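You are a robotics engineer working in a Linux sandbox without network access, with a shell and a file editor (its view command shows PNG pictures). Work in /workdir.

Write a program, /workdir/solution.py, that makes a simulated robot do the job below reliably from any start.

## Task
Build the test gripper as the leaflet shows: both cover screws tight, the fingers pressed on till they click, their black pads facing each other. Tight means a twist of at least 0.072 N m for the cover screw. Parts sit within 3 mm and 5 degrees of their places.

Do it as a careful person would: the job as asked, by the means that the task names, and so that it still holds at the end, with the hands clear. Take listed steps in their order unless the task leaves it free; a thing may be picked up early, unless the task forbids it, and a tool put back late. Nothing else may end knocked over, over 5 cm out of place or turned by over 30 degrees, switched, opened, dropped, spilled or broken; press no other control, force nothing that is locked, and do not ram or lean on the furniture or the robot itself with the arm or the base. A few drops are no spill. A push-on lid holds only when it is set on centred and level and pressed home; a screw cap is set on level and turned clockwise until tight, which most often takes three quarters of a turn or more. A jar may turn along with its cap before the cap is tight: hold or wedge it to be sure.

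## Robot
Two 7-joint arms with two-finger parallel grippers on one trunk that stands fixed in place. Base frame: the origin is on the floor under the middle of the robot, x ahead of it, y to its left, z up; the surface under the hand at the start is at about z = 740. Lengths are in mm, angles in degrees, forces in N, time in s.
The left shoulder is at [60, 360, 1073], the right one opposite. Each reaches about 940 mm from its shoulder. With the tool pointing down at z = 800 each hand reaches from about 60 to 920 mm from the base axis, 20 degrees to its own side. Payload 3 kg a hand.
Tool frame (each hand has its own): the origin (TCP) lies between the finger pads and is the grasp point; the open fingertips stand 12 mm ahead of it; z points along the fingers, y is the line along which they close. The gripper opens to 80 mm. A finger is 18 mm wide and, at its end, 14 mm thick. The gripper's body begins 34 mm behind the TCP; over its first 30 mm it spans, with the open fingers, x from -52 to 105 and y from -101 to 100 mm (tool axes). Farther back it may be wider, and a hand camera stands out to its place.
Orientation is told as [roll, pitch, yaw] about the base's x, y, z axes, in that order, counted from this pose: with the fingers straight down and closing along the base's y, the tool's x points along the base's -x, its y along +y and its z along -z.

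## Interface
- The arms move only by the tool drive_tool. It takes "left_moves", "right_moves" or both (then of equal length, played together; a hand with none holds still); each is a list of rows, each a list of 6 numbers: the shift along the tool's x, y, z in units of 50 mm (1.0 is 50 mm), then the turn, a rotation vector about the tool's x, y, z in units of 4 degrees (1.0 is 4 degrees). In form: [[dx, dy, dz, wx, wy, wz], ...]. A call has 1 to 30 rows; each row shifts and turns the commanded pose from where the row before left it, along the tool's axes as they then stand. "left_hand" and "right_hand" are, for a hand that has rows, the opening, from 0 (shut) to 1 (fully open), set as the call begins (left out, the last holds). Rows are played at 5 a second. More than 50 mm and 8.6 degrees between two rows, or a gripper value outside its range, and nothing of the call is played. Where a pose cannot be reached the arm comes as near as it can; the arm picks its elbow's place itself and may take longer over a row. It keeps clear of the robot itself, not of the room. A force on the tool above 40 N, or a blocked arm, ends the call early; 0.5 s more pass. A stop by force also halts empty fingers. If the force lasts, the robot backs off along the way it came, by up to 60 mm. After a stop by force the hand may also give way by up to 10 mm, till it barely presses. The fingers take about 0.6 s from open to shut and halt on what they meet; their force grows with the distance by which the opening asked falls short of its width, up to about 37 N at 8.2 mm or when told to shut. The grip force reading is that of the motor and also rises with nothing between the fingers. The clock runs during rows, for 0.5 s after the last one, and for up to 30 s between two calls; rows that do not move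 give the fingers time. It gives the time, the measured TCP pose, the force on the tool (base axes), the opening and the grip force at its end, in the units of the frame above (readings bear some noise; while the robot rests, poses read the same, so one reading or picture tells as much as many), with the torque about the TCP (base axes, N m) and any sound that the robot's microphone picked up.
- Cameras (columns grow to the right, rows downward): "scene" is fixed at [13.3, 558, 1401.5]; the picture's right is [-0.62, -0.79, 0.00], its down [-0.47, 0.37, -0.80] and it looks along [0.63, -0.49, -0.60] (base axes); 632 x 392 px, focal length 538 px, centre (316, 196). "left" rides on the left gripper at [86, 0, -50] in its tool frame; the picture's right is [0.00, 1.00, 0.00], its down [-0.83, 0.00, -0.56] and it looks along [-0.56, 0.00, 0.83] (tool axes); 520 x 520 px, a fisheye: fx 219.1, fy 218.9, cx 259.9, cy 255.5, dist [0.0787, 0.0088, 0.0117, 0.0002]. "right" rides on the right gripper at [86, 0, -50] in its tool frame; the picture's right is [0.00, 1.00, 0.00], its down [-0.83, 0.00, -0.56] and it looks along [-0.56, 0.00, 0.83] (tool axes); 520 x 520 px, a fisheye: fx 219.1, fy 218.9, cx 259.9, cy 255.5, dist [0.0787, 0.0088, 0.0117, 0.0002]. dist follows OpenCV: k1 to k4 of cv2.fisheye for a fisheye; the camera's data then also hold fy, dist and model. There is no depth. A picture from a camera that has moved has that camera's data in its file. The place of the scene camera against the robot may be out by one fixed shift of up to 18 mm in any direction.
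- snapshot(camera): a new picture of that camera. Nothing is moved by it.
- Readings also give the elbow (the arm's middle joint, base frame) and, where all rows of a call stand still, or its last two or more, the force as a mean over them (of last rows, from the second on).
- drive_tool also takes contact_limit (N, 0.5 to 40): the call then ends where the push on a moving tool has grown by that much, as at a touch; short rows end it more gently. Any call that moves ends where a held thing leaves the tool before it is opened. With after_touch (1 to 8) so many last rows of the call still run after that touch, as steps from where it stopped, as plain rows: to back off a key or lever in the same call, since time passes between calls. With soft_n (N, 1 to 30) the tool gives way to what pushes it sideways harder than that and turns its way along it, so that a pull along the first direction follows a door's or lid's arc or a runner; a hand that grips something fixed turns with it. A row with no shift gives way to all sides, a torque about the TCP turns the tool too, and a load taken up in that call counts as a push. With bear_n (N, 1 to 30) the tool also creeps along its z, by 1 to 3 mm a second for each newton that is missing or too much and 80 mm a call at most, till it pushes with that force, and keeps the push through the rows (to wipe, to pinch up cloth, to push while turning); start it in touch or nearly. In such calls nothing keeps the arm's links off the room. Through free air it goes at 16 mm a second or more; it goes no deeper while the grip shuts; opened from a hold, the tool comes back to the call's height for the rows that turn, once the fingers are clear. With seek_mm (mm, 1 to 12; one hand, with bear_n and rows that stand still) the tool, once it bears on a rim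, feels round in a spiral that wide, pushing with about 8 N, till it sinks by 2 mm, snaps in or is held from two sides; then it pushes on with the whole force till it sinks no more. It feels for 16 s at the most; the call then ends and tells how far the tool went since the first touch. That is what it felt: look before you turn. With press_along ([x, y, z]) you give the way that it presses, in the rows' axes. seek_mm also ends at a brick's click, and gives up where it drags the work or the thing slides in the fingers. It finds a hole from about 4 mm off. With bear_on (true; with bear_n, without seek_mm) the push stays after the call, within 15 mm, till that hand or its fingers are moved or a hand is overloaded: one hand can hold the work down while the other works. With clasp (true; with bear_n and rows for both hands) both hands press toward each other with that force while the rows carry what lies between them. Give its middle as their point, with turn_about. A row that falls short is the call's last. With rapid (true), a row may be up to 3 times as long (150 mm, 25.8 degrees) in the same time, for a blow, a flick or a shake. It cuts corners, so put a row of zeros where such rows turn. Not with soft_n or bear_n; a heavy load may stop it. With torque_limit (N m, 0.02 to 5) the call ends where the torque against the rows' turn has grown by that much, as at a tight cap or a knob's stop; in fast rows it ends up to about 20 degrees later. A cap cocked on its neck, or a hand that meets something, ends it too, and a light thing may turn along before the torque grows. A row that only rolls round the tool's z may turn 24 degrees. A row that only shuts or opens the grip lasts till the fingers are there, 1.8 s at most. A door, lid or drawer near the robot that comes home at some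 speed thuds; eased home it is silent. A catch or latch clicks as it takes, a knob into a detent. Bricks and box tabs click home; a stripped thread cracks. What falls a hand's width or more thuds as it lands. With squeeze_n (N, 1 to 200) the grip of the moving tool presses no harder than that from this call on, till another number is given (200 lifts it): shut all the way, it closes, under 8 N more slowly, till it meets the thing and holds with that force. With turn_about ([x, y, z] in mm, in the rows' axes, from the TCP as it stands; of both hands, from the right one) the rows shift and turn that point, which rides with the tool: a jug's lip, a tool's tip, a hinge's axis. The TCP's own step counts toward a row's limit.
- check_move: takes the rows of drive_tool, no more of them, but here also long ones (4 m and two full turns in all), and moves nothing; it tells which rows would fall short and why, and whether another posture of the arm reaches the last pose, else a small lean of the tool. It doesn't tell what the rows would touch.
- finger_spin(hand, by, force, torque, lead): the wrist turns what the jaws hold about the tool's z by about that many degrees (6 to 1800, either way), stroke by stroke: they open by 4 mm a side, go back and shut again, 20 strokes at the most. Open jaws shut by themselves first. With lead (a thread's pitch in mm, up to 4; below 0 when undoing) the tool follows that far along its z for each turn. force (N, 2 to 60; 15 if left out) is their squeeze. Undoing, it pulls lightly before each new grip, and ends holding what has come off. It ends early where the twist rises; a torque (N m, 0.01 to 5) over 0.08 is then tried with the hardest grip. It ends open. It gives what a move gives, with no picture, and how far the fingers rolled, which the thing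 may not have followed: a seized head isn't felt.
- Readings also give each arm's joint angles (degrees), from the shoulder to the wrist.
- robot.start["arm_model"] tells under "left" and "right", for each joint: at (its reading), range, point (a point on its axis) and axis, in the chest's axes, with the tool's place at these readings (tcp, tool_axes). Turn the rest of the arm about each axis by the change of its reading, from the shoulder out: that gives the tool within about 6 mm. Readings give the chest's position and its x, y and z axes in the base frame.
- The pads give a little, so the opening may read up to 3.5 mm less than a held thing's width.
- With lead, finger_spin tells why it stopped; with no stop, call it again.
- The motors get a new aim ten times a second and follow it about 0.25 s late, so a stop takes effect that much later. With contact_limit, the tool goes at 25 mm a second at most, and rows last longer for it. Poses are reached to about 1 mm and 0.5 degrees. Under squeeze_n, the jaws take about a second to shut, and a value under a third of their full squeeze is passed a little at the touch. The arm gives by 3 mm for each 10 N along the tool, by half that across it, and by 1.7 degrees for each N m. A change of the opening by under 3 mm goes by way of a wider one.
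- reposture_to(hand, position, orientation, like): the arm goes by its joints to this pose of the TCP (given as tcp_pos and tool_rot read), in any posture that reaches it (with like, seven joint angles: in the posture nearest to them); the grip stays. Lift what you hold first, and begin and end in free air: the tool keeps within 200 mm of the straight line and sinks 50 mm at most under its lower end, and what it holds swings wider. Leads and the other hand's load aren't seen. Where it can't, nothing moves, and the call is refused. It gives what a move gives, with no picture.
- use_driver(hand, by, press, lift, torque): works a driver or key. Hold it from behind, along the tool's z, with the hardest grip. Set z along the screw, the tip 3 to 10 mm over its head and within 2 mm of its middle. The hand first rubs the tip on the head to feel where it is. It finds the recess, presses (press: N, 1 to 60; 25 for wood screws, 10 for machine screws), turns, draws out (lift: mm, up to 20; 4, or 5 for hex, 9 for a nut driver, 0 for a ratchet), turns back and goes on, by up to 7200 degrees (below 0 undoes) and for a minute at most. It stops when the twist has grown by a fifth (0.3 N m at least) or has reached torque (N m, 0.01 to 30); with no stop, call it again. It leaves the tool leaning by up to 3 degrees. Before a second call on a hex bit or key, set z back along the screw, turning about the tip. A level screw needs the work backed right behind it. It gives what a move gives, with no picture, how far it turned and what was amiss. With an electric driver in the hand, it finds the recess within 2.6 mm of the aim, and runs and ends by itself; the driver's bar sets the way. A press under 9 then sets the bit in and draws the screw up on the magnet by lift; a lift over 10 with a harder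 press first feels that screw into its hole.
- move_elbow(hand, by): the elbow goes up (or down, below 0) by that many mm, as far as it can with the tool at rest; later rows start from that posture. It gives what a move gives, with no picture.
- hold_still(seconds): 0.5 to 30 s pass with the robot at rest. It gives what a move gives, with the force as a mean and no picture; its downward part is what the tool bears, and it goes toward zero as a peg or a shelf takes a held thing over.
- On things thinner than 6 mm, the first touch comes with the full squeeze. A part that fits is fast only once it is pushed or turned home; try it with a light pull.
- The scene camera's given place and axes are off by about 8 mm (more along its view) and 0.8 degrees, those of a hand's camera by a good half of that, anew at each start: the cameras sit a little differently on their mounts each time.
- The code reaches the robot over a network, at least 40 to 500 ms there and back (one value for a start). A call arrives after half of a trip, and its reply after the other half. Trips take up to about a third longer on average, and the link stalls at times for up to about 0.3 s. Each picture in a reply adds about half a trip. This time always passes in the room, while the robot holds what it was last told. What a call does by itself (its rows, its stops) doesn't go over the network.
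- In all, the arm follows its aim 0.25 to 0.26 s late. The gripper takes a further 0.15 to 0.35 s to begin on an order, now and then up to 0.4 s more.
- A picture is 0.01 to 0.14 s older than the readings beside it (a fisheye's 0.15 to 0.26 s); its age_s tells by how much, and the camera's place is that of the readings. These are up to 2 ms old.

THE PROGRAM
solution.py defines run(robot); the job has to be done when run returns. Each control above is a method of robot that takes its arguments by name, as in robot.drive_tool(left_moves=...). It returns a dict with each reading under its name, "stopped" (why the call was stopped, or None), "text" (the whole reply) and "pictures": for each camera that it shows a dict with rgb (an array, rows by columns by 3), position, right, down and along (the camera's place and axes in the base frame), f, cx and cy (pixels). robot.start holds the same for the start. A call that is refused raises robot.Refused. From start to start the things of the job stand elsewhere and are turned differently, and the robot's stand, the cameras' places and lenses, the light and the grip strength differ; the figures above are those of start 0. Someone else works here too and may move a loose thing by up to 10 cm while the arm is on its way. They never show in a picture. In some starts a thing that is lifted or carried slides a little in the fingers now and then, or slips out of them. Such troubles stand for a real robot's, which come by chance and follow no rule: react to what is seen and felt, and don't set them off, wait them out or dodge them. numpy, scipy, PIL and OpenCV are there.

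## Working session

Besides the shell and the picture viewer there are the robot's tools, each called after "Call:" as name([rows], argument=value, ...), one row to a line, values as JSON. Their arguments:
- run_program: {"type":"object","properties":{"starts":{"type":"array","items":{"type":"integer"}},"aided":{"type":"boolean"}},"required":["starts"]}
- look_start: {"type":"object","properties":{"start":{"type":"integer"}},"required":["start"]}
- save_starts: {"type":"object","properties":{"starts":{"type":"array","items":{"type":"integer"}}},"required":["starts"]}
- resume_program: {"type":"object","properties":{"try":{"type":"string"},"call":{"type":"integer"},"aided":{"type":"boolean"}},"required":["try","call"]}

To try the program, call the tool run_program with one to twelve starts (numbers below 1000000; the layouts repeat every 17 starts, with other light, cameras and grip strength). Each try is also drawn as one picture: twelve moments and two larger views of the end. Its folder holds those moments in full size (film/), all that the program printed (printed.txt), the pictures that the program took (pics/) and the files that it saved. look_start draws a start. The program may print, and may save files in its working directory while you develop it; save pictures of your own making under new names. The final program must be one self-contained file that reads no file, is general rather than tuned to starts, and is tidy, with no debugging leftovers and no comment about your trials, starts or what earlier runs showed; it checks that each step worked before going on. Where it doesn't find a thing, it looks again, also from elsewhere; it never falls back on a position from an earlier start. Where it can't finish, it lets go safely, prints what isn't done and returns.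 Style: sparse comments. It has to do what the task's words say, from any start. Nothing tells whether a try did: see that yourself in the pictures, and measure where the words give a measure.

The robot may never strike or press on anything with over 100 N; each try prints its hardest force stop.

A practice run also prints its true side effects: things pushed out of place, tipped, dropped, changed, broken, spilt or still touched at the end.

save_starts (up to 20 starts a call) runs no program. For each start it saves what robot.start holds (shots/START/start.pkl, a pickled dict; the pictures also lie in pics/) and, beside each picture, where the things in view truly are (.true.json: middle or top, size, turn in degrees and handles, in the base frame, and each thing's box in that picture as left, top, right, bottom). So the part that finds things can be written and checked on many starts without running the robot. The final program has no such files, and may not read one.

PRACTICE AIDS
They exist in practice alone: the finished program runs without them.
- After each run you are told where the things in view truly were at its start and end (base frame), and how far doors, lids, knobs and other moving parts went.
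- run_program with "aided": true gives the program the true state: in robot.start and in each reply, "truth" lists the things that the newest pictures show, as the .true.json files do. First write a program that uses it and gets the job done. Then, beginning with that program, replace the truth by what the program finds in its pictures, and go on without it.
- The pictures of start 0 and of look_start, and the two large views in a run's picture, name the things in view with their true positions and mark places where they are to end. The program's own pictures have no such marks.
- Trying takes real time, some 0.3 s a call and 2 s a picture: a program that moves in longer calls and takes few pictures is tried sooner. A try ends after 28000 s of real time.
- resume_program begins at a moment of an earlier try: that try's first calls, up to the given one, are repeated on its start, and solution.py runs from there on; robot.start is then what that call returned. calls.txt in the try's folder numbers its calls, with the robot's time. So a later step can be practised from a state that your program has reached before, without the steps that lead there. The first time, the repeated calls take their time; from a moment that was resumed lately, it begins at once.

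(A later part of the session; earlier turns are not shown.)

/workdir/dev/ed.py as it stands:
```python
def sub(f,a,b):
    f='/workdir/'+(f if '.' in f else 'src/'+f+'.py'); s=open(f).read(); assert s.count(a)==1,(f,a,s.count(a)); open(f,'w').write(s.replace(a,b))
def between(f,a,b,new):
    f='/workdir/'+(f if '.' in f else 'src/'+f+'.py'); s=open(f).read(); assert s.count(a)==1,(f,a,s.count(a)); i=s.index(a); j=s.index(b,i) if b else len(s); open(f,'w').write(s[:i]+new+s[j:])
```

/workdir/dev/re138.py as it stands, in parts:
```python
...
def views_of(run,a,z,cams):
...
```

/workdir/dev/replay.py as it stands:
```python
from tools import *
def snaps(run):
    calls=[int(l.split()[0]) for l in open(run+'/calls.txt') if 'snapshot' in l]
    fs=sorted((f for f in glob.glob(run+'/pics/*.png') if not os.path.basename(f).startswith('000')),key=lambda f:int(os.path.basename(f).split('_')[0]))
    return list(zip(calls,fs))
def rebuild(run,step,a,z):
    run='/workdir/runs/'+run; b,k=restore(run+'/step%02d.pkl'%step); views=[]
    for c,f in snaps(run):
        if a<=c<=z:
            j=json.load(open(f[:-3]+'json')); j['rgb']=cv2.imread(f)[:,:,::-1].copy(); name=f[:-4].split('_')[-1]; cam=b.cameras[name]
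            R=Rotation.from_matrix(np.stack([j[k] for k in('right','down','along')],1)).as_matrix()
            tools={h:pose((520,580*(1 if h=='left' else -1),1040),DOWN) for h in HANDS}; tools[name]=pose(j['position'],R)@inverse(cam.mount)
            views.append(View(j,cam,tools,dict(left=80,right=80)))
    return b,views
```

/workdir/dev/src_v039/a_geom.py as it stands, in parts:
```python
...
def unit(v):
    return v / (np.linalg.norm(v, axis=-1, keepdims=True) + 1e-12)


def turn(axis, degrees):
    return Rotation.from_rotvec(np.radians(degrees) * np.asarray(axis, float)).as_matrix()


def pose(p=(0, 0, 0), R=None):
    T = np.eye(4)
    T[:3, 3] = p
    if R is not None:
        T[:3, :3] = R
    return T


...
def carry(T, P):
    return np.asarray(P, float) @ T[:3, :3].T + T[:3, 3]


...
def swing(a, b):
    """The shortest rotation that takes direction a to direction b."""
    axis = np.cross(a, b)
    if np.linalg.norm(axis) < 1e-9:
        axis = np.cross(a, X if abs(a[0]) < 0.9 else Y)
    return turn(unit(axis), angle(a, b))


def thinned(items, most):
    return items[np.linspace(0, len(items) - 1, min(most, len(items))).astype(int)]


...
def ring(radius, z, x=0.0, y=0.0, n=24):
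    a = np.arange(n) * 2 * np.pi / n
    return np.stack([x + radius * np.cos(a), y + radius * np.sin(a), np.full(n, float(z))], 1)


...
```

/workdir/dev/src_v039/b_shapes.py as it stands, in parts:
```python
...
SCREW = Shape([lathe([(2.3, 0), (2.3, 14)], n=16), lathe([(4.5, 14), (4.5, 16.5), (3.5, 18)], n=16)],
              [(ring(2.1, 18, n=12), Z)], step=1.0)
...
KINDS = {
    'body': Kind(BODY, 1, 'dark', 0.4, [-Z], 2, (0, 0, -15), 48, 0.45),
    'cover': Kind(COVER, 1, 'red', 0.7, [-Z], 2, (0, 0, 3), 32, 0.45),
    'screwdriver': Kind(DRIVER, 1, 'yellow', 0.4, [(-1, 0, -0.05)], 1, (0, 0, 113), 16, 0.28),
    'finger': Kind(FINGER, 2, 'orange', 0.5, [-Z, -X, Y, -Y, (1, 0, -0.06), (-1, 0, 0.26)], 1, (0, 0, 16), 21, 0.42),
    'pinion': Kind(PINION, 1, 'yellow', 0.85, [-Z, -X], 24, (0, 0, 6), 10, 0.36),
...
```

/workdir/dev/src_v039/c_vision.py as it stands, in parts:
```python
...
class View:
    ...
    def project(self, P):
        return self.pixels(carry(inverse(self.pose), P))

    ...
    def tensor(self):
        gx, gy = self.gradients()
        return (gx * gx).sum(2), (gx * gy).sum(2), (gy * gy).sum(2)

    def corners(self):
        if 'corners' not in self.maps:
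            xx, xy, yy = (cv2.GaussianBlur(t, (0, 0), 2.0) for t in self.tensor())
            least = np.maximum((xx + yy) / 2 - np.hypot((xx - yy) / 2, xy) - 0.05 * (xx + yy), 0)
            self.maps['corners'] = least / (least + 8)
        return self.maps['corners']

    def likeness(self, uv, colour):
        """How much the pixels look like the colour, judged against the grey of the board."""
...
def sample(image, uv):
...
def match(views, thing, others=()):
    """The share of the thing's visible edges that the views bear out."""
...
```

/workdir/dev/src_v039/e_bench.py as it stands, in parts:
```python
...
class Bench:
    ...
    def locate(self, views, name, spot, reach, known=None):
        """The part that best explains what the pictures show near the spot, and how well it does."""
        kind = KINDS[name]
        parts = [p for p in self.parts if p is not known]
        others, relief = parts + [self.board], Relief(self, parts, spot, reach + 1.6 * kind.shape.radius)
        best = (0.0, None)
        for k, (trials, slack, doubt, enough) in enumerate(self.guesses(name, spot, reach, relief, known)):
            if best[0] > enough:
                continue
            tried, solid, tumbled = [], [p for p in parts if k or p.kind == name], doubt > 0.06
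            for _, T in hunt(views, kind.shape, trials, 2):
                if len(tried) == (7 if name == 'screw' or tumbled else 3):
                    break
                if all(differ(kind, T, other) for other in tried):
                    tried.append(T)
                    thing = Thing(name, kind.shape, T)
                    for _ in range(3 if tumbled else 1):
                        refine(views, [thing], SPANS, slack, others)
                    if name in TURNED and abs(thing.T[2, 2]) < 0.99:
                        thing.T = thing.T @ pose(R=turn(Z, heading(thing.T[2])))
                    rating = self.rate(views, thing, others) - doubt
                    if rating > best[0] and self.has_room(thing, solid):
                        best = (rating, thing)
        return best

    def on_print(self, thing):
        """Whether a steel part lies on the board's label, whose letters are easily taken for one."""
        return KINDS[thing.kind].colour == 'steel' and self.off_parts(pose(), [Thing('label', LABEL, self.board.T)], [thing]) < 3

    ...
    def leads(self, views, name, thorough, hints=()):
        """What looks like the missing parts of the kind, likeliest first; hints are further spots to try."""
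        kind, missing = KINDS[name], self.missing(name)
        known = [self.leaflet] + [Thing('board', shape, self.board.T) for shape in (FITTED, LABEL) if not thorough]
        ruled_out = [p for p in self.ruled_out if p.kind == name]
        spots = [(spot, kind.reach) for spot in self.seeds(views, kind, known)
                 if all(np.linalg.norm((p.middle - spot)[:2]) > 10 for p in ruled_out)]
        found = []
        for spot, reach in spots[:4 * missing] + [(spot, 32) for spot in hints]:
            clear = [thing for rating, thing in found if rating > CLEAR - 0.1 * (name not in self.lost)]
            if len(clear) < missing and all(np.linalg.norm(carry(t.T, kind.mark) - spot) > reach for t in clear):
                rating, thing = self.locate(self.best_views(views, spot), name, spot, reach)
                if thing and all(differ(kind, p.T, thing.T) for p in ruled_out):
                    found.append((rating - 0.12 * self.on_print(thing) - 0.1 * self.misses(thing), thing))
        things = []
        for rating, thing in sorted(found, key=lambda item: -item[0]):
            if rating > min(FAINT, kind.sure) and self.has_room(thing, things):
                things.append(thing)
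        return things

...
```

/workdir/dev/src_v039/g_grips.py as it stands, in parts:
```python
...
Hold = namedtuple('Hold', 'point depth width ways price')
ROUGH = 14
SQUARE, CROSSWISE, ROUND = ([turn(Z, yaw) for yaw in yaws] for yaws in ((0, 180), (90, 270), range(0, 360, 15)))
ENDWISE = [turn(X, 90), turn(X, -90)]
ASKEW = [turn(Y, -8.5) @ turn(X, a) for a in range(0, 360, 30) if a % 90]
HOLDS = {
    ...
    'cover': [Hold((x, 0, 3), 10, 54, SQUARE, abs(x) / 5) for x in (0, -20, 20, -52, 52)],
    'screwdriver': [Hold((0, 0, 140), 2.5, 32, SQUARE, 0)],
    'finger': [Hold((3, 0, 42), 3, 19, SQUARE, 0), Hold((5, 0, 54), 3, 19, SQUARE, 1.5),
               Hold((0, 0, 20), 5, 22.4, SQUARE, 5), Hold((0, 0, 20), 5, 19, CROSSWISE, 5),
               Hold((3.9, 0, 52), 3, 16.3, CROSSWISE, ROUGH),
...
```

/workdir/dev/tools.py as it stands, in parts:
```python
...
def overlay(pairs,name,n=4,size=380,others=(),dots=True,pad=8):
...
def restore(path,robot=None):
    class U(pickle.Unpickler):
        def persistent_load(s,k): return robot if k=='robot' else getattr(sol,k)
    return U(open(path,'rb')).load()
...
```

```bash
cd /workdir/dev; export OMP_NUM_THREADS=1 OPENBLAS_NUM_THREADS=1; python trail.py 039_start138 432 1300 | tr '|' '\n' | sed 's/  */ /g; s/lean /L/; s/aim /a/' | awk '{printf "%s|", $0} END{print ""}' | cut -c1-12000
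```

```text
448 668.5 l [422 120 806] L0 a[401 119] | 452 675.9 l [383 114 802] L0 a[403 126] | 457 683.0 l [412 109 829] L14 a[406 121] | 463 697.3 l [402 133 833] L24 a[371 132] | 467 700.9 l [385 14 845] L14 a[371 13] | 470 703.7 l [374 -85 842] L14 a[359 -85] | 474 708.3 l [684 -41 848] L14 a[671 -42] | 477 710.9 l [732 38 847] L14 a[718 38] | 480 713.7 l [747 148 848] L14 a[734 148] | 484 720.5 r [ 418 -447 833] L24 a[ 387 -446] | 488 724.1 r [ 411 -328 832] L24 a[ 379 -328] | 492 727.7 r [ 411 -212 836] L24 a[ 381 -212] | 496 732.2 r [ 771 -212 846] L14 a[ 756 -211] | 499 735.1 r [ 778 -317 845] L14 a[ 763 -317] | 502 737.8 r [ 777 -440 844] L14 a[ 762 -440] | 505 748.5 r [603 -61 803] L0 a[583 -72] | 509 756.2 r [569 -68 805] L0 a[591 -69] | 514 762.2 r [595 -82 828] L13 a[590 -74] | 518 773.2 r [588 -66 791] L0 a[619 -65] | 535 797.9 r [604 -57 804] L1 a[584 -68] | 539 805.6 r [569 -66 805] L0 a[591 -67] | 544 811.9 r [596 -81 828] L14 a[589 -71] | 548 821.6 r [577 -66 795] L1 a[606 -69] | 565 849.5 l [488 77 802] L0 a[465 76] | 569 856.9 l [448 67 806] L0 a[465 78] | 573 861.7 l [469 58 800] L0 a[468 82] | 577 869.7 l [403 133 835] L24 a[373 133] | 581 873.2 l [385 13 848] L14 a[371 12] | 584 876.1 l [378 -82 846] L14 a[364 -83] | 587 879.7 l [687 -40 847] L14 a[673 -41] | 590 882.3 l [733 38 845] L14 a[719 38] | 593 885.1 l [749 148 842] L14 a[733 147] | 598 892.5 r [ 417 -448 833] L24 a[ 386 -448] | 602 896.0 r [ 412 -327 837] L24 a[ 382 -326] | 606 899.6 r [ 408 -212 834] L24 a[ 377 -211] | 610 904.2 r [ 770 -208 843] L14 a[ 754 -208] | 614 907.8 r [ 777 -320 848] L14 a[ 762 -319] | 617 910.6 r [ 775 -443 846] L14 a[ 760 -443] | 621 925.0 l [420 46 804] L0 a[398 45] | 625 933.2 l [388 46 802] L0 a[411 46] | 630 940.5 l [403 28 805] L0 a[403 49] | 634 946.2 l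 [451 139 845] L2 a[451 136] | 637 949.0 l [454 26 850] L2 a[456 20] | 640 951.7 l [389 -15 849] L2 a[390 -20] | 643 955.3 l [673 -85 848] L2 a[674 -90] | 646 958.3 l [621 60 850] L2 a[623 54] | 649 961.1 l [668 147 846] L2 a[669 143] | 653 968.5 r [ 463 -451 846] L2 a[ 464 -448] | 656 971.5 r [ 458 -338 847] L2 a[ 459 -335] | 659 974.2 r [ 460 -219 850] L2 a[ 461 -214] | 662 977.5 r [ 676 -216 844] L2 a[ 676 -214] | 665 980.3 r [ 679 -327 845] L2 a[ 679 -325] | 668 983.1 r [ 683 -455 845] L2 a[ 683 -453] | 671 990.7 r [ 419 -102 832] L14 a[427 -88] | 675 995.6 r [401 -93 860] L0 a[416 -93] | 678 1001.3 r [ 431 -109 859] L0 a[423 -97] | 681 1011.7 r [ 393 -628 841] L14 a[ 385 -613] | 685 1015.2 r [ 389 -498 839] L14 a[ 381 -483] | 689 1018.8 r [ 391 -370 842] L14 a[ 383 -356] | 693 1022.4 r [ 387 -234 839] L14 a[ 379 -219] | 697 1026.1 r [ 557 -229 841] L14 a[ 549 -214] | 701 1029.7 r [ 560 -365 840] L14 a[ 552 -351] | 705 1033.3 r [ 562 -495 842] L14 a[ 554 -481] | 709 1037.2 r [ 562 -626 841] L14 a[ 554 -612] | 713 1041.4 r [ 765 -624 842] L14 a[ 757 -610] | 717 1044.9 r [ 764 -493 840] L14 a[ 756 -478] | 721 1048.7 r [ 759 -364 839] L14 a[ 751 -349] | 725 1052.4 r [ 747 -207 853] L4 a[ 748 -210] | 729 1059.4 l [381 315 842] L14 a[373 302] | 733 1063.0 l [383 186 842] L14 a[376 172] | 737 1066.6 l [378 54 842] L14 a[371 41] | 741 1070.4 l [ 375 -101 851] L4 a[378 -98] | 744 1073.3 l [500 -58 853] L4 a[503 -55] | 747 1076.1 l [553 59 842] L14 a[545 46] | 751 1079.7 l [550 192 841] L14 a[542 178] | 755 1083.3 l [546 316 839] L14 a[538 302] | 759 1087.2 l [746 320 840] L14 a[739 306] | 763 1091.0 l [719 177 854] L4 a[722 180] | 766 1093.8 l [740 40 853] L4 a[743 44] | 769 1096.6 l [739 -64 840] L14 a[732 -78] | 774 1112.8 r [457 -61 916] L0 a[510 -61] | 777 1119.3 r [496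 -68 915] L0 a[449 -42] | 780 1123.4 r [478 -78 916] L0 a[477 -25] | 783 1129.0 r [494 -47 915] L0 a[449 -75] | 786 1132.2 r [497 -57 915] L0 a[444 -58] | 789 1136.2 r [489 -75 915] L0 a[462 -29] | 792 1169.6 r [395 -1 794] L14 a[423 -18] | 796 1177.0 r [402 -22 863] L0 a[420 -22] | 799 1180.8 r [411 -3 860] L0 a[419 -16] | 802 1184.1 r [402 -11 861] L0 a[416 -18] | 805 1188.1 r [414 -18 835] L14 a[430 -27] | 810 1197.5 r [448 -26 870] L0 a[426 -26] | 813 1201.5 r [439 -9 869] L0 a[429 -27] | 816 1204.8 r [446 -17 870] L0 a[427 -27] | 833 1242.5 r [403 -24 809] L0 a[423 -24] | 837 1250.0 r [442 -18 807] L0 a[424 -28] | 841 1255.9 r [431 -38 810] L0 a[422 -22] | 845 1259.9 r [440 -35 809] L0 a[424 -25] | 849 1268.2 r [621 -62 917] L14 a[631 -68] | 852 1273.8 r [617 -80 917] L0 a[617 -26] | 855 1278.6 r [637 -58 917] L0 a[582 -58] | 858 1281.8 r [634 -69 917] L0 a[586 -42] | 861 1285.0 r [627 -77 917] L0 a[600 -30] | 864 1289.9 r [600 -69 917] L0 a[647 -41] | 868 1328.3 l [415 71 797] L0 a[389 70] | 872 1335.5 l [381 62 805] L0 a[399 73] | 876 1341.3 l [395 89 802] L0 a[407 69] | 881 1346.8 l [387 82 803] L0 a[406 71] | 887 1364.1 r [548 -93 863] L0 a[565 -93] | 890 1369.0 r [ 571 -112 832] L14 a[570 -97] | 894 1374.6 r [590 -94 865] L0 a[571 -94] | 897 1378.7 r [ 581 -111 865] L0 a[571 -95] | 900 1386.6 r [597 -75 901] L0 a[597 -31] | 903 1389.1 r [597 -75 901] L0 a[597 -31] | 906 1391.5 r [597 -75 901] L0 a[597 -31] | 909 1393.9 r [597 -75 901] L0 a[597 -31] | 912 1398.1 r [596 -27 839] L14 a[596 -44] | 916 1406.1 r [595 -88 840] L14 a[596 -71] | 920 1409.3 r [596 -88 840] L14 a[597 -71] | 924 1412.5 r [595 -87 841] L14 a[596 -70] | 943 1471.1 r [602 -56 846] L0 a[609 -55] | 946 1477.5 r [582 -46 850] L0 a[573 -42] | 949 1481.5 r [590 -36 847] L0 a[590 -30] | 952 1487.2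 r [572 -64 848] L0 a[567 -67] | 956 1495.2 r [ 520 -158 919] L0 a[ 474 -186] | 959 1500.8 r [ 506 -192 916] L0 a[ 505 -139] | 962 1506.4 r [ 487 -162 914] L0 a[ 532 -188] | 965 1510.4 r [ 488 -182 914] L0 a[ 532 -156] | 968 1516.0 r [ 522 -181 914] L0 a[ 476 -156] | 971 1519.2 r [ 516 -188 914] L0 a[ 488 -144] | 974 1554.0 r [ 561 -132 834] L14 a[ 545 -141] | 979 1563.4 r [ 530 -136 869] L0 a[ 552 -136] | 982 1567.4 r [ 544 -124 835] L14 a[ 553 -140] | 986 1570.8 r [ 540 -120 870] L0 a[ 552 -139] | 989 1578.4 r [415 15 804] L0 a[404 35] | 993 1585.8 r [404 48 800] L0 a[404 23] | 997 1591.6 r [387 30 801] L0 a[411 29] | 1001 1596.6 r [392 15 802] L0 a[404 35] | 1005 1607.6 r [ 464 -139 839] L14 a[ 472 -154] | 1009 1611.8 r [ 483 -183 865] L14 a[ 483 -131] | 1012 1614.8 r [ 482 -136 836] L14 a[ 481 -154] | 1016 1618.0 r [ 483 -136 835] L14 a[ 482 -154] | 1020 1624.4 r [ 463 -159 847] L0 a[ 457 -156] | 1023 1627.6 r [ 460 -169 846] L0 a[ 453 -170] | 1026 1630.2 r [ 447 -169 839] L14 a[ 464 -169] | 1030 1635.8 r [ 478 -151 845] L0 a[ 477 -145] | 1033 1645.2 r [ 415 -448 832] L25 a[ 383 -448] | 1037 1648.8 r [ 416 -328 832] L25 a[ 385 -327] | 1041 1652.3 r [ 406 -216 832] L24 a[ 375 -216] | 1045 1656.9 r [ 774 -207 848] L14 a[ 759 -207] | 1048 1659.7 r [ 772 -321 844] L14 a[ 757 -321] | 1051 1662.5 r [ 775 -442 845] L14 a[ 761 -441] | 1055 1669.5 l [403 135 833] L24 a[372 134] | 1059 1673.1 l [404 15 831] L24 a[374 14] | 1064 1678.0 l [ 408 -100 834] L24 a[ 378 -100] | 1068 1682.1 l [691 -41 846] L15 a[677 -42] | 1071 1684.7 l [729 35 845] L14 a[714 35] | 1074 1687.5 l [744 146 846] L14 a[730 145] | 1078 1709.5 r [ 536 -136 871] L0 a[ 560 -135] | 1081 1716.7 r [ 565 -135 842] L14 a[ 539 -135] | 1086 1722.2 r [ 568 -127 840] L14 a[ 547 -140] | 1090 1725.8 r [ 570 -125 875] L0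 a[ 548 -138] | 1107 1769.0 r [ 537 -146 812] L0 a[ 552 -137] | 1111 1776.5 r [ 563 -123 811] L0 a[ 554 -138] | 1115 1782.2 r [ 570 -148 813] L0 a[ 556 -139] | 1119 1786.4 r [ 572 -138 812] L0 a[ 555 -138] | 1123 1794.2 r [ 426 -187 918] L0 a[ 480 -188] | 1126 1800.7 r [ 463 -196 916] L0 a[ 416 -171] | 1129 1804.6 r [ 446 -208 916] L0 a[ 445 -155] | 1132 1810.3 r [ 464 -177 917] L0 a[ 418 -204] | 1135 1813.5 r [ 467 -187 917] L0 a[ 413 -188] | 1138 1817.5 r [ 457 -205 915] L0 a[ 430 -160] | 1141 1850.8 r [ 485 -407 803] L0 a[ 496 -427] | 1145 1858.3 r [ 516 -430 802] L0 a[ 495 -418] | 1149 1864.9 r [ 491 -437 807] L0 a[ 501 -420] | 1154 1870.7 r [ 496 -443 802] L1 a[ 497 -420] | 1158 1880.3 r [ 486 -134 876] L0 a[ 500 -156] | 1162 1889.7 r [ 511 -150 839] L14 a[ 487 -150] | 1166 1893.7 r [ 509 -142 841] L14 a[ 487 -155] | 1170 1897.2 r [ 513 -138 875] L0 a[ 490 -152] | 1173 1901.4 r [ 510 -144 834] L14 a[ 495 -153] | 1178 1910.8 r [ 477 -154 868] L0 a[ 498 -154] | 1181 1915.0 r [ 488 -136 869] L0 a[ 499 -154] | 1184 1918.2 r [ 481 -143 870] L0 a[ 500 -154] | 1201 1967.8 r [ 515 -155 870] L0 a[ 492 -156] | 1204 1975.0 r [ 479 -155 834] L14 a[ 496 -155] | 1208 1979.8 r [ 484 -137 869] L0 a[ 495 -156] | 1211 1983.1 r [ 477 -144 869] L0 a[ 495 -155] | 1214 1990.2 r [ 493 -200 919] L14 a[ 503 -206] | 1217 1995.9 r [ 488 -216 916] L0 a[ 486 -162] | 1220 2000.7 r [ 508 -197 917] L0 a[ 453 -197] | 1223 2003.9 r [ 505 -207 916] L0 a[ 458 -181] | 1226 2007.2 r [ 498 -214 917] L0 a[ 471 -167] | 1229 2012.0 r [ 470 -206 915] L0 a[ 516 -179] | 1232 2045.3 r [ 489 -431 803] L0 a[ 468 -442] | 1236 2052.7 r [ 456 -437 803] L0 a[ 479 -437] | 1240 2057.7 r [ 466 -423 803] L0 a[ 477 -443] | 1244 2066.0 r [ 482 -455 803] L1 a[ 471 -435] | 1248 2074.5 r [ 433 -213 855] L0 a[ 439 -223] | 1251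 2080.1 r [ 436 -182 855] L0 a[ 441 -172] | 1254 2085.7 r [ 407 -197 855] L0 a[ 394 -197] | 1257 2089.7 r [ 416 -182 855] L0 a[ 409 -171] | 1260 2096.4 r [ 417 -182 855] L0 a[ 410 -172] | 1263 2102.0 r [ 445 -199 855] L0 a[ 457 -198] | 1266 2106.0 r [ 437 -181 856] L0 a[ 442 -170] | 1269 2112.4 r [ 426 -216 854] L0 a[ 426 -228] | 1273 2131.6 r [ 452 -186 843] L40 a[ 404 -206] | 1297 2159.2 r [ 395 -197 937] L0 a[ 463 -197] | 1300 2165.7 r [ 451 -211 939] L1 a[ 393 -178] | |
```

```bash
cd /workdir/dev; export OMP_NUM_THREADS=1 OPENBLAS_NUM_THREADS=1; python trail.py 039_start138 432 1300 505,509,514,518,535,539,544,548,587,643,792,849,887,912,974,1248,1254,1273,1297,1300 > /dev/null; sed -n '519,535p;549,565p' ../runs/039_start138/calls.txt | tr '\n' ';'
```

```text
519 775.0 s drive_tool;520 775.8 s drive_tool;521 776.5 s drive_tool;522 777.3 s drive_tool;523 778.3 s drive_tool;524 779.0 s drive_tool;525 780.8 s drive_tool;526 781.8 s drive_tool;527 782.8 s drive_tool;528 783.9 s drive_tool;529 785.1 s drive_tool;530 786.1 s drive_tool;531 787.1 s drive_tool;532 793.1 s drive_tool;533 796.8 s drive_tool;534 797.8 s hold_still;535 797.9 s snapshot;549 823.6 s drive_tool;550 824.4 s drive_tool;551 825.4 s drive_tool;552 826.1 s drive_tool;553 827.9 s drive_tool;554 829.3 s drive_tool;555 830.5 s drive_tool;556 833.2 s drive_tool;557 834.6 s drive_tool;558 836.6 s drive_tool;559 837.8 s drive_tool;560 839.2 s drive_tool;561 840.0 s drive_tool;562 844.5 s drive_tool;563 848.2 s drive_tool;564 849.4 s hold_still;565 849.5 s snapshot;
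```

View /tmp/s.png

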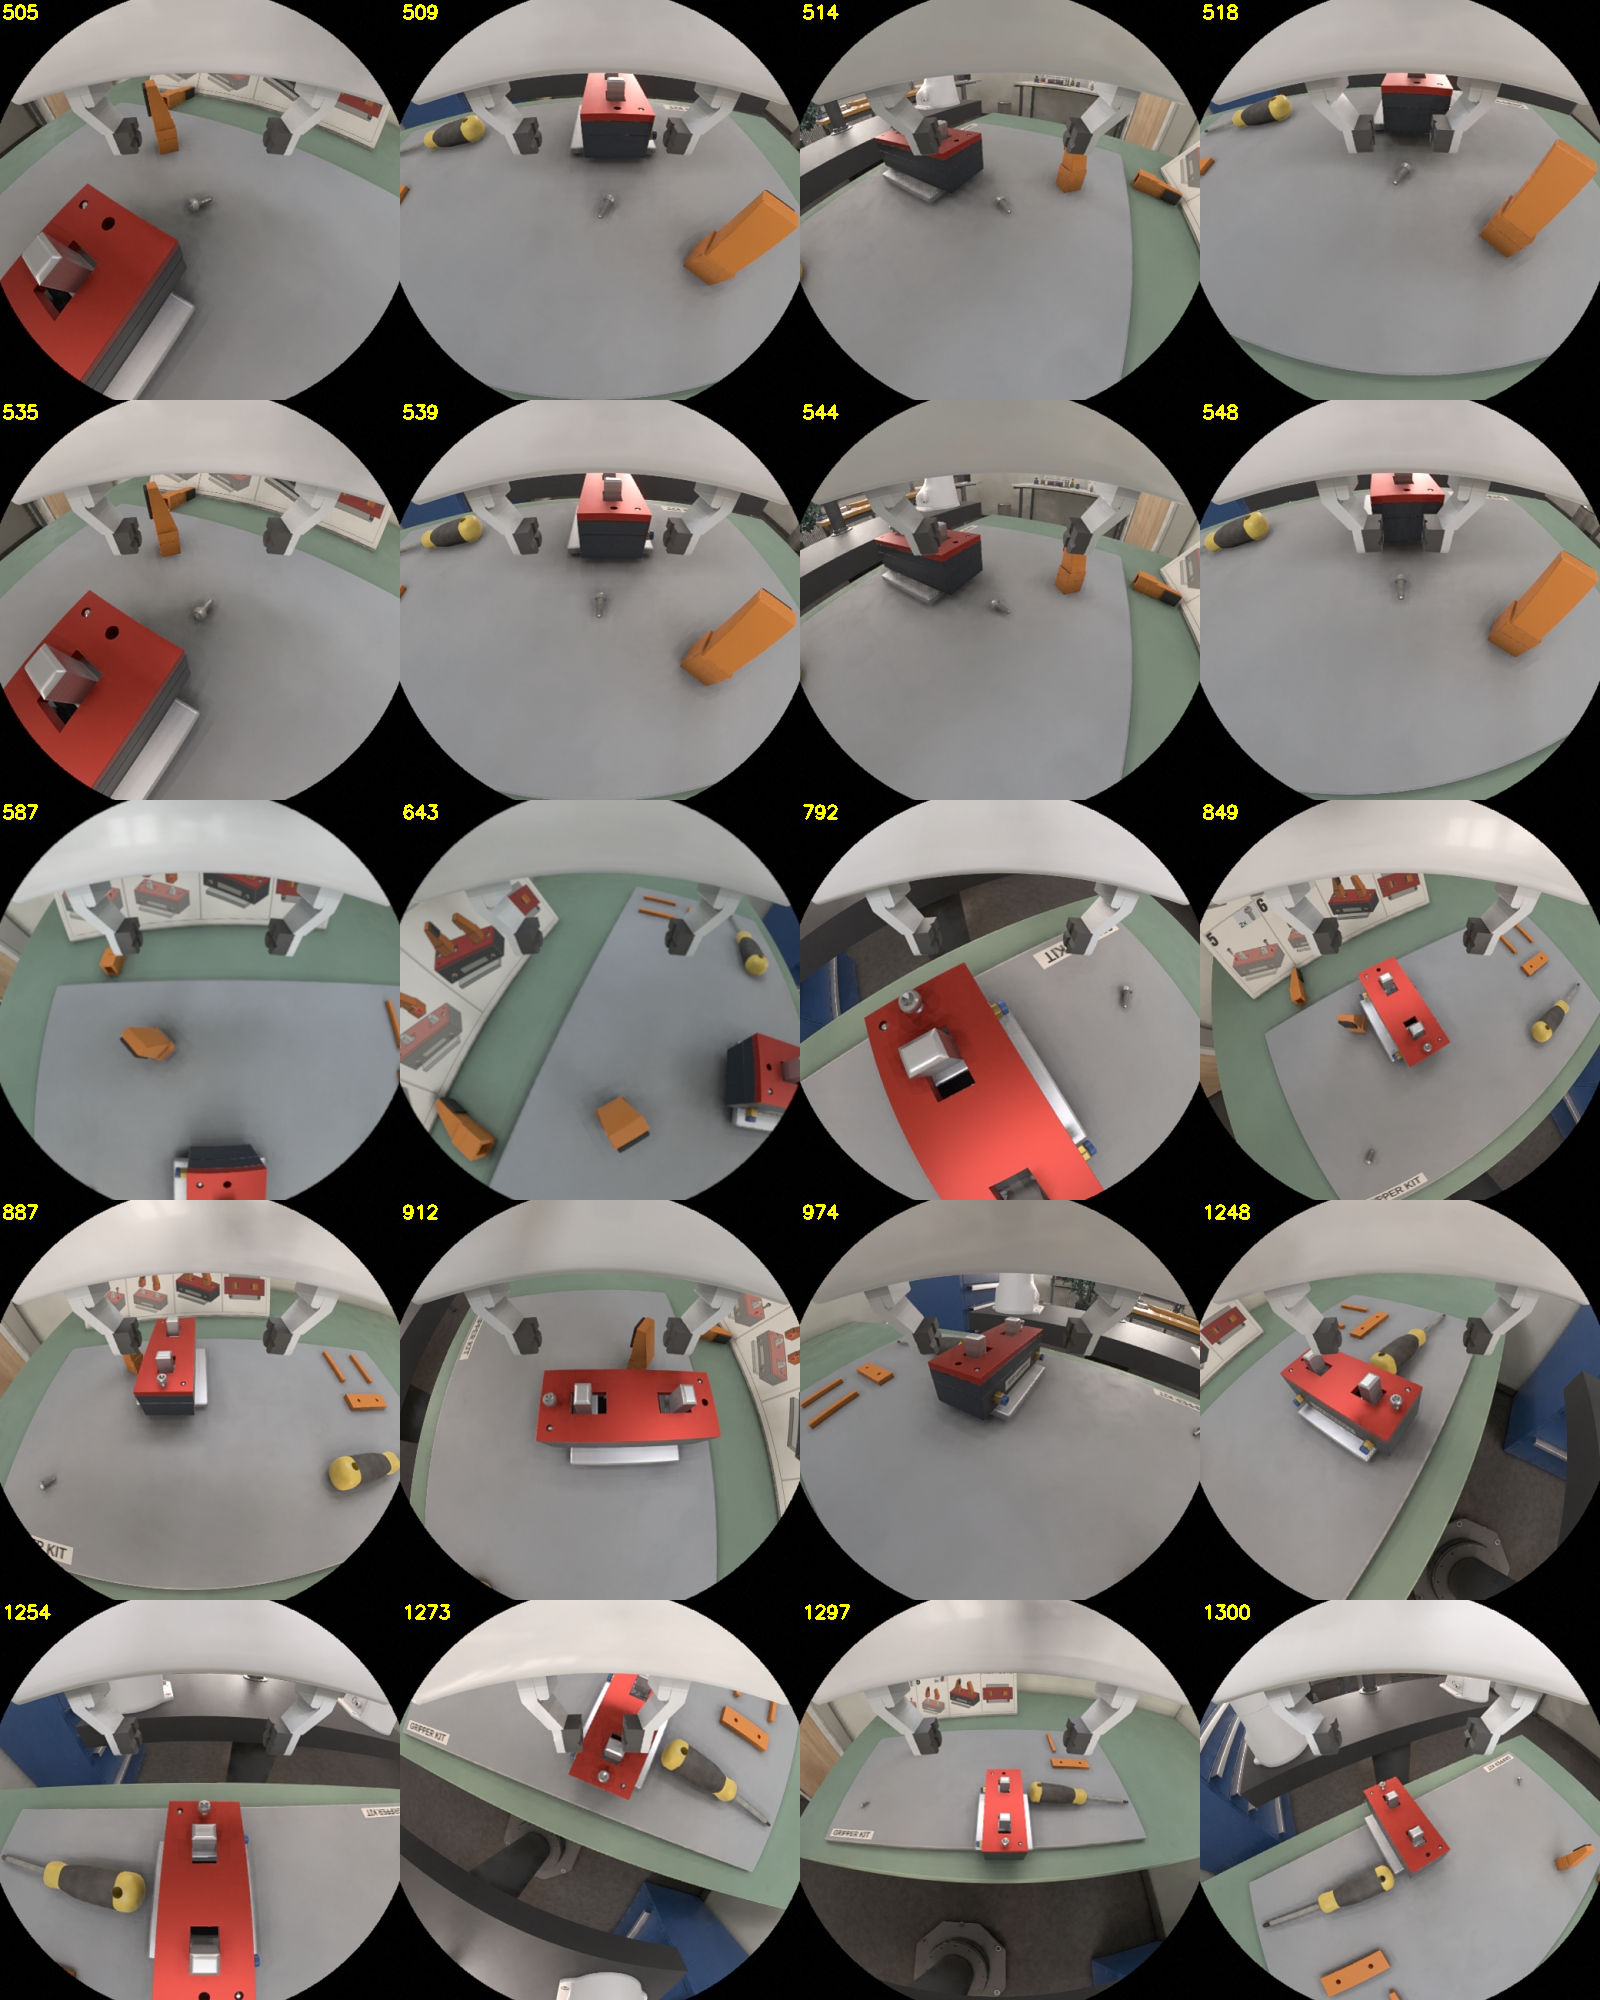

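```bash
cd /workdir/dev; export OMP_NUM_THREADS=1 OPENBLAS_NUM_THREADS=1; sed -n 120,288p ../src/c_vision.py | grep -n "def match" -A22; cat > /tmp/t.py <<'E'
from re138 import *
b,cams=restore('/tmp/b138.pkl'); kind=KINDS['screw']; pairs=[]
def parts(vs,t):
    others=b.scenery
    P = carry(t.T, t.shape.middle + 0.8 * (thinned(t.shape.skin, 80) - t.shape.middle))
    tint = np.mean([v.likeness(v.project(P), kind.colour).mean() for v in vs]) / kind.tint
    glints = np.mean([sample(v.corners(), v.project(P)).mean() for v in vs])
    return 'match %.2f tint %.2f glints %.2f'%(match(vs,t,others),tint,glints)
for a,z,spot in ((286,290,(664,-95,761)),(299,307,(532,-288,761)),(387,395,(398,116,755)),(505,514,(590,-68,755)),(535,544,(590,-68,755)),(565,573,(465,77,755)),(621,630,(402,46,755)),(671,678,(423,-95,760)),(792,802,(421,-20,760))):
    vs=views_of('039_start138',a,z,cams); r,t=b.locate(vs,'screw',np.array(spot,float),10)
    print(a,round(r,2),t and ps(t.T),t and parts(vs,t))
    if t: pairs+=[(v,t) for v in (vs*2)[:3]]
overlay(pairs,'/tmp/s.png',9,200,pad=14)
E
time PYTHONPATH=.:$PYTHONPATH python /tmp/t.py
```

```text
121:def match(views, thing, others=()):
122-    """The share of the thing's visible edges that the views bear out."""
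123-    hits = []
124-    for view in views:
125-        shown, uv, normals = outline(view, thing, others)
126-        if len(shown) >= 4:
127-            offsets, clarity = find_edges(view, uv, normals, 2)
128-            hits.append(clarity * np.exp(-(offsets / 1.3) ** 2))
129-    return float(np.concatenate(hits).mean()) if hits else 0.0
130-
131-
132-def hunt(views, shape, trials, span, most=60):
133-    """Tries each pose at each of its offsets; gives the best place of each pose with its score, best first."""
134-    found = []
135-    for T, offsets in trials:
136-        total, count = np.zeros(len(offsets)), 0
137-        for view in views:
138-            back = inverse(view.pose)
139-            shown = thinned(shape.seen_from(inverse(back @ T)[:3, 3]), most)
140-            P = shape.points[shown]
141-            C = carry(back @ T, P)
142-            way = view.pixels(carry(back @ T, P + 0.1 * shape.tangents[shown])) - view.pixels(C)
143-            layer = np.rint(np.arctan2(-way[:, 0], way[:, 1]) * 8 / np.pi).astype(int) % 8
286 0.4 [662.67 -97.76 750.79] yaw -0.9 tilt 0.1 match 0.40 tint 2.50 glints 0.85
299 0.4 [ 534.21 -287.    750.85] yaw -1.1 tilt 0.1 match 0.40 tint 2.50 glints 0.87
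387 0.37 [400.74 124.29 752.48] yaw 92.5 tilt 81.5 match 0.40 tint 2.50 glints 0.84
505 0.41 [596.25 -71.37 752.69] yaw -27.7 tilt 81.5 match 0.44 tint 2.50 glints 0.83
535 0.37 [595.66 -69.98 752.69] yaw -8.6 tilt 81.4 match 0.48 tint 2.50 glints 0.76
565 0.25 [469.92  67.43 752.3 ] yaw -56.0 tilt 81.5 match 0.34 tint 2.50 glints 0.76
621 0.22 [405.21  40.64 752.44] yaw -90.4 tilt 81.5 match 0.32 tint 2.50 glints 0.75
671 0.23 [428.68 -95.84 752.72] yaw -82.9 tilt 81.5 match 0.42 tint 2.50 glints 0.66
792 0.22 [424.44 -16.25 752.67] yaw 112.4 tilt 81.5 match 0.39 tint 1.82 glints 0.67
real	0m10.740s
user	0m10.409s
sys	0m0.299s
```

View /tmp/s.png

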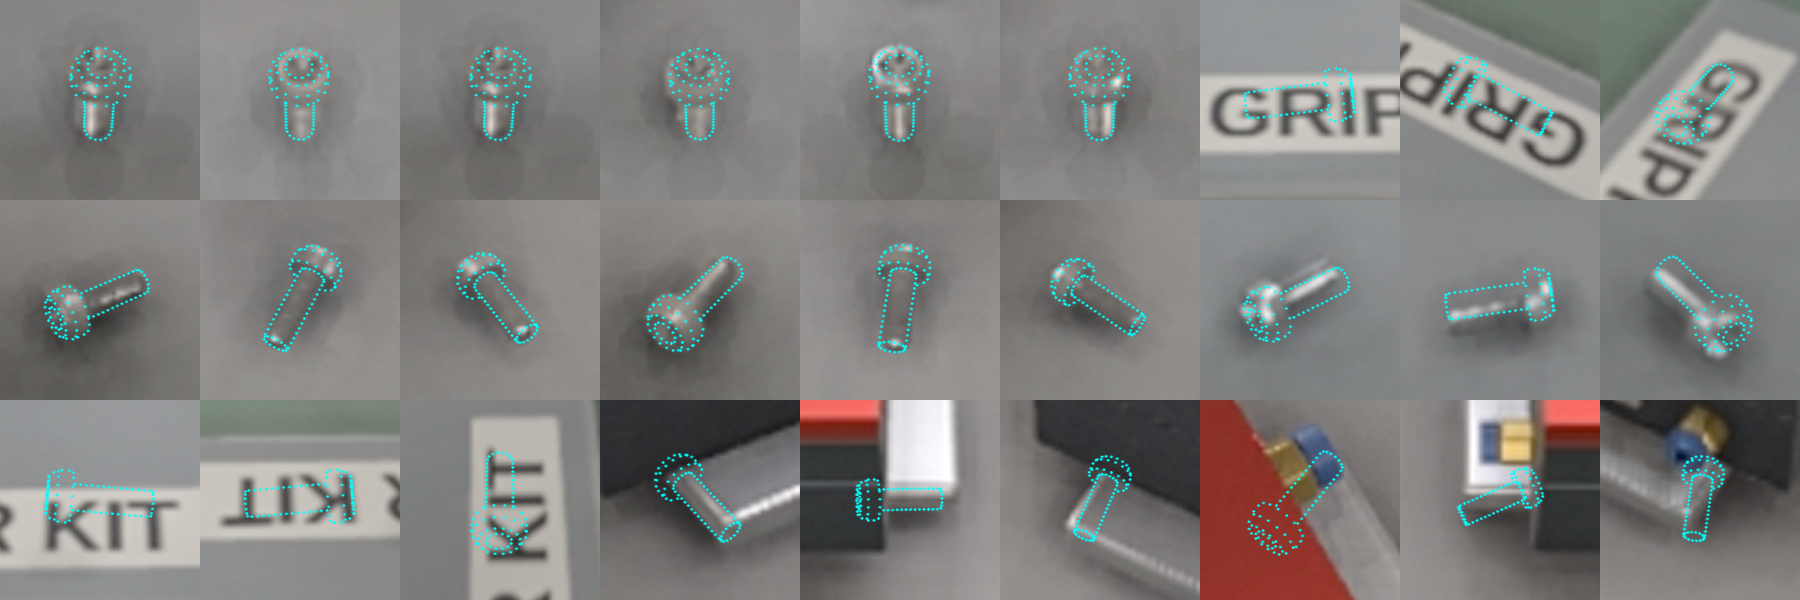

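```bash
cd /workdir/dev; export OMP_NUM_THREADS=1 OPENBLAS_NUM_THREADS=1; grep -n "DRIVER" -A4 ../src/b_shapes.py | head -24; cat > /tmp/e.py <<'E'
from ed import *
sub('c_vision','''def hunt(views, shape, trials, span, most=60):''','''def isolation(views, thing):
    """How free of edges the pictures are all round the thing, from 0 to 1."""
    busy = []
    for view in views:
        sideways = ring(1.7 * thing.shape.radius, 0, n=120) @ swing(Z, unit(view.pose[:3, 3] - thing.middle)).T
        xx, _, yy = view.tensor()
        busy.append(np.mean(sample(xx + yy, view.project(thing.middle + sideways)) > 30))
    return float(np.clip(1 - np.median(busy) / 0.12, 0, 1))


def hunt(views, shape, trials, span, most=60):''')
sub('e_bench','''                        best = (rating, thing)
        return best
''','''                        best = (rating, thing)
        rating, thing = best
        return rating * (1 + 0.7 * isolation(views, thing)) if thing and name == 'screw' else rating, thing
''')
sub('e_bench','''spots[:4 * missing] +''','''spots[:4 * missing + 3 * thorough] +''')
sub('e_bench','''rating - 0.12 * self.on_print(thing) - 0.1''','''rating - 0.2 * self.on_print(thing) - 0.1''')
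sub('g_grips','''    'screwdriver': [Hold((0, 0, 140), 2.5, 32, SQUARE, 0)],
''','''    'screwdriver': [Hold((0, 0, 140), 2.5, 32, SQUARE, 0)]
    + [Hold((0, 0, z), depth, 33, ROLLED, ROUGH + abs(z - 140) / 5) for z in (125, 140, 160) for depth in (4, 8)],
''')
sub('g_grips','''ENDWISE = [turn(X, 90), turn(X, -90)]
''','''ROLLED = [turn(Z, roll) @ way for roll in (-20, -12, 12, 20) for way in SQUARE]
ENDWISE = [turn(X, 90), turn(X, -90)]
''')
E
PYTHONPATH=.:$PYTHONPATH python /tmp/e.py; cat lib.py | head -20; cat >> /tmp/t.py <<'E'
for (v,t) in pairs[::3]:
    print(ps(t.T),[round(float(np.mean(sample(w.tensor()[0]+w.tensor()[2], w.project(t.middle+ring(1.7*t.shape.radius,0,n=120)@swing(Z,unit(w.pose[:3,3]-t.middle)).T))>30)),2) for w,u in pairs if u is t])
print(SCREW.radius)
E
PYTHONPATH=.:$PYTHONPATH python /tmp/t.py
```

```text
46:DRIVER = Shape(
47-    [lathe([(0.5, 0), (2.85, 4), (2.85, 101)], n=12), lathe([(8, 101), (12.2, 104), (13.3, 110), (12.5, 125.7)], n=16),
48-     lathe([(12.3, 125.7), (15.4, 142), (16.2, 160), (16.5, 193), (15, 199.5), (10.5, 203), (5, 204)], n=16)],
49-    [(np.array([a, b]), unit((a + b) * (1, 1, 0))) for loop in (ring(2.95, 13.5, n=6), ring(16.6, 187.7, n=16))
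50-     for a, b in zip(loop, np.roll(loop, 1, 0))], step=4.0)
--
59:    'screwdriver': Kind(DRIVER, 1, 'yellow', 0.4, [(-1, 0, -0.05)], 1, (0, 0, 113), 16, 0.28),
60-    'finger': Kind(FINGER, 2, 'orange', 0.5, [-Z, -X, Y, -Y, (1, 0, -0.06), (-1, 0, 0.26)], 1, (0, 0, 16), 21, 0.42),
61-    'pinion': Kind(PINION, 1, 'yellow', 0.85, [-Z, -X], 24, (0, 0, 6), 10, 0.36),
62-    'rack': Kind(RACK, 2, 'steel', 0.4, [-Z, -X, (0, 0.84, 0.55), Y, -Y, (0.46, 0, 0.89)], 1, (12, 4, 8), 30, 0.42),
63-    'screw': Kind(SCREW, 2, 'steel', 0.4, [-Z, (-1, 0, -0.15), Z], 24, (0, 0, 11), 9, 0.25),
import sys,os,glob,pickle,json,time
sys.path.insert(0,'/workdir/dev')
import numpy as np
np.set_printoptions(suppress=True,precision=2,linewidth=200)
def load():
    import types
    m=types.ModuleType('sol'); sys.modules['sol']=m
    for f in sorted(glob.glob('/workdir/src/*.py')):
        exec(compile(open(f).read(),f,'exec'),m.__dict__)
    return m
286 0.66 [662.67 -97.76 750.79] yaw -0.9 tilt 0.1 match 0.40 tint 2.50 glints 0.85
299 0.68 [ 534.21 -287.    750.85] yaw -1.1 tilt 0.1 match 0.40 tint 2.50 glints 0.87
387 0.37 [400.74 124.29 752.48] yaw 92.5 tilt 81.5 match 0.40 tint 2.50 glints 0.84
505 0.69 [596.25 -71.37 752.69] yaw -27.7 tilt 81.5 match 0.44 tint 2.50 glints 0.83
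535 0.63 [595.66 -69.98 752.69] yaw -8.6 tilt 81.4 match 0.48 tint 2.50 glints 0.76
565 0.43 [469.92  67.43 752.3 ] yaw -56.0 tilt 81.5 match 0.34 tint 2.50 glints 0.76
621 0.22 [405.21  40.64 752.44] yaw -90.4 tilt 81.5 match 0.32 tint 2.50 glints 0.75
671 0.23 [428.68 -95.84 752.72] yaw -82.9 tilt 81.5 match 0.42 tint 2.50 glints 0.66
792 0.22 [424.44 -16.25 752.67] yaw 112.4 tilt 81.5 match 0.39 tint 1.82 glints 0.67
[662.67 -97.76 750.79] yaw -0.9 tilt 0.1 [0.01, 0.01, 0.01]
[ 534.21 -287.    750.85] yaw -1.1 tilt 0.1 [0.0, 0.08, 0.0]
[400.74 124.29 752.48] yaw 92.5 tilt 81.5 [0.35, 0.37, 0.33]
[596.25 -71.37 752.69] yaw -27.7 tilt 81.5 [0.0, 0.0, 0.0]
[595.66 -69.98 752.69] yaw -8.6 tilt 81.4 [0.0, 0.0, 0.0]
[469.92  67.43 752.3 ] yaw -56.0 tilt 81.5 [0.0, 0.0, 0.0]
[405.21  40.64 752.44] yaw -90.4 tilt 81.5 [0.23, 0.28, 0.33]
[428.68 -95.84 752.72] yaw -82.9 tilt 81.5 [0.4, 0.47, 0.53]
[424.44 -16.25 752.67] yaw 112.4 tilt 81.5 [0.15, 0.53, 0.62]
9.656603957913983
```

```bash
cd /workdir/dev; export OMP_NUM_THREADS=1 OPENBLAS_NUM_THREADS=1; python trail.py 039_start132 430 480; cat ../runs/039_start132/printed.txt; cat t_plan.py | head -40; cat t_find.py | head -40
```

```text
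441 670.7 r [503 -59 887] lean 0 aim [531 -42] | 444 677.2 r [561 -45 885] lean 0 aim [529 -46] | 447 681.2 r [545 -73 885] lean 0 aim [529 -45] | 450 698.0 r [700 -28 869] lean 0 aim [689  -9] | 453 704.5 r [663   5 869] lean 0 aim [681  -5] | 456 708.5 r [663 -20 870] lean 0 aim [681  -9] | 459 712.9 r [663 -20 870] lean 0 aim [681  -9] | 462 719.3 r [712  -6 869] lean 0 aim [690  -7] | 465 723.4 r [697 -29 869] lean 0 aim [686 -10] | 474 740.2 r [657  -7 871] lean 0 aim [680  -7] | 477 746.6 r [708 -17 870] lean 1 aim [689  -7] | the right arm did not get there: stopped in row 2 (right hand): the held thing left the tool; the commanded pose is now the measured one; trying again
the left arm did not get there: stopped in row 8 (left hand): the held thing left the tool; the commanded pose is now the measured one; trying again
there is no way to take hold of the screwdriver; trying again
there is no way to take hold of the screwdriver; trying again
there is no way to take hold of the screwdriver; trying again
there is no way to take hold of the screwdriver; trying again
there is no way to take hold of the screwdriver; trying again
there is no way to take hold of the screwdriver; trying again
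there is no way to take hold of the screwdriver; trying again
there is no way to take hold of the screwdriver; trying again
Gave up: there is no way to take hold of the screwdriver. Not done: tighten the screws, press the first finger on, press the second finger on, put the screwdriver back, line the fingers up.
from tools import *
from mock import Mock
def show(tag,part,plan,t0):
    if plan is None: print('   ',tag,part.middle.round(),'NO PLAN %.1fs'%(time.time()-t0)); return
    s,e=part.T@plan.grip.T,plan.goal@plan.grip.T
    if plan.price>7 or time.time()-t0>3 or V: print('   ',tag,part.middle.round(),plan.arm.name,'price %.1f grip %.0f w%.0f open %.0f lean %.0f>%.0f tilt %.0f'%(plan.price,plan.grip.price,plan.grip.width,plan.opening,leaning(s[2,2]),leaning(e[2,2]),angle(plan.goal[:3,2],Z)),'%.1fs'%(time.time()-t0))
V=os.environ.get('V')
for i in map(int,sys.argv[1:]):
    d,b=tuned(i); B=Builder.__new__(Builder); Rig.__init__(B,Mock(i)); B.bench=b; arms=list(B.arms.values())
    b.parts=[p for p in b.parts if p.kind!='screw']
    for t in d['truth']:
        if t['name']=='cover screw':
            th=from_truth(t)
            if t['tilt']>45: th.T=pose(t['centre'],turn(Z,t['yaw'])@turn(Y,t['tilt']))@pose(-th.shape.middle)
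            b.parts.append(th)
    def bring(part,goals):
        t0=time.time(); plan=choose(b,arms,part,goals,85); show('bring '+part.kind,part,plan,t0)
        if plan:
            part.T=plan.goal
            if part.kind!='screw' and min(angle(part.T[:3,2],Z),angle(part.T[:3,2],-Z))<25: part.T=standing(part.shape,part.middle*(1,1,0)+b.level*Z,turn(Z,heading(part.T[:3,0])))
        return part
    B.bring=bring
    body=b.loose('body')[0]
    goals=B.workplaces(body)
    print('==',i,end=' '); bring(body,goals); b.built.append(body); print('body',ps(body.T),'room %.0f'%b.off_parts(pose(),[body],b.parts[1:],200))
    for name in ['pinion','rack','rack','cover','screw','screw','screwdriver','finger','finger']:
        for k in range(3):
            part=min(b.loose(name),key=lambda p:np.linalg.norm(p.middle-body.middle)); t0=time.time()
            if name=='screwdriver':
                plan=B.turn_up(part)
                if not plan or plan.price>24: show(name,part,plan,t0)
                break
            goals=[(0.0,T) for place in B.open_places(name) for T in twins(name,body.T@place)]
            plan=choose(b,arms,part,goals,32,[g for g in grips_of(name) if g.price<ROUGH])
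            if not plan and (up:=B.turn_up(part)): plan=up._replace(goal=goals[0][1]); print('    over',end='')
            show(name,part,plan,t0)
            if plan:
                part.T=plan.goal; b.built.append(part); break
            B.rearrange(part)
        else: b.parts.remove(part)
from tools import *
def compare(p,truth):
    c=carry(p.T,p.shape.middle)+(p.T[:3,2]*2.7 if p.kind=='body' else 0); k='driver' if p.kind=='screwdriver' else p.kind
    t=min((t for t in truth if KIND[t['name']]==k),key=lambda t:np.linalg.norm(c-t['centre']))
    sp=KINDS[p.kind].spins; dy=(heading(p.T[:3,0])-t['yaw']+180/sp)%(360/sp)-180/sp if sp<9 else 0
    if k=='driver': dy=(heading(-p.T[:3,2])-t['yaw']+180)%360-180
    tilt=angle(p.T[:3,2],Z); return c-t['centre'],dy,tilt,t['tilt']
if __name__=='__main__':
  for i in map(int,sys.argv[1:]):
    d=data(i); t0=time.time(); b=Bench(d['start']); vs=d['survey']; b.tune(vs); t1=time.time(); b.discover(vs)
    bt=[t for t in d['truth'] if 'board' in t['name']][0]
    print('== %d'%i,'board',(b.board.T[:3,3]-bt['centre']-[0,0,1]).round(1),'n',len(b.parts),'t %.1f %.1f'%(t1-t0,time.time()-t1))
    for p in b.parts:
        e,dy,tilt,tt=compare(p,d['truth'])
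        if np.linalg.norm(e)>3.5 or (abs(dy)>6 and tt<45) or (abs(tilt-tt)>6 and p.kind!='screwdriver'): print('    ',p.kind,carry(p.T,p.shape.middle).round(),'err',e.round(1),'dyaw %.0f tilt %.0f true %s'%(dy,tilt,tt))
    keep(f'/tmp/bench{i}',(b,[v.camera.error for v in d['start']],[v.camera.grey for v in d['start']]))
```

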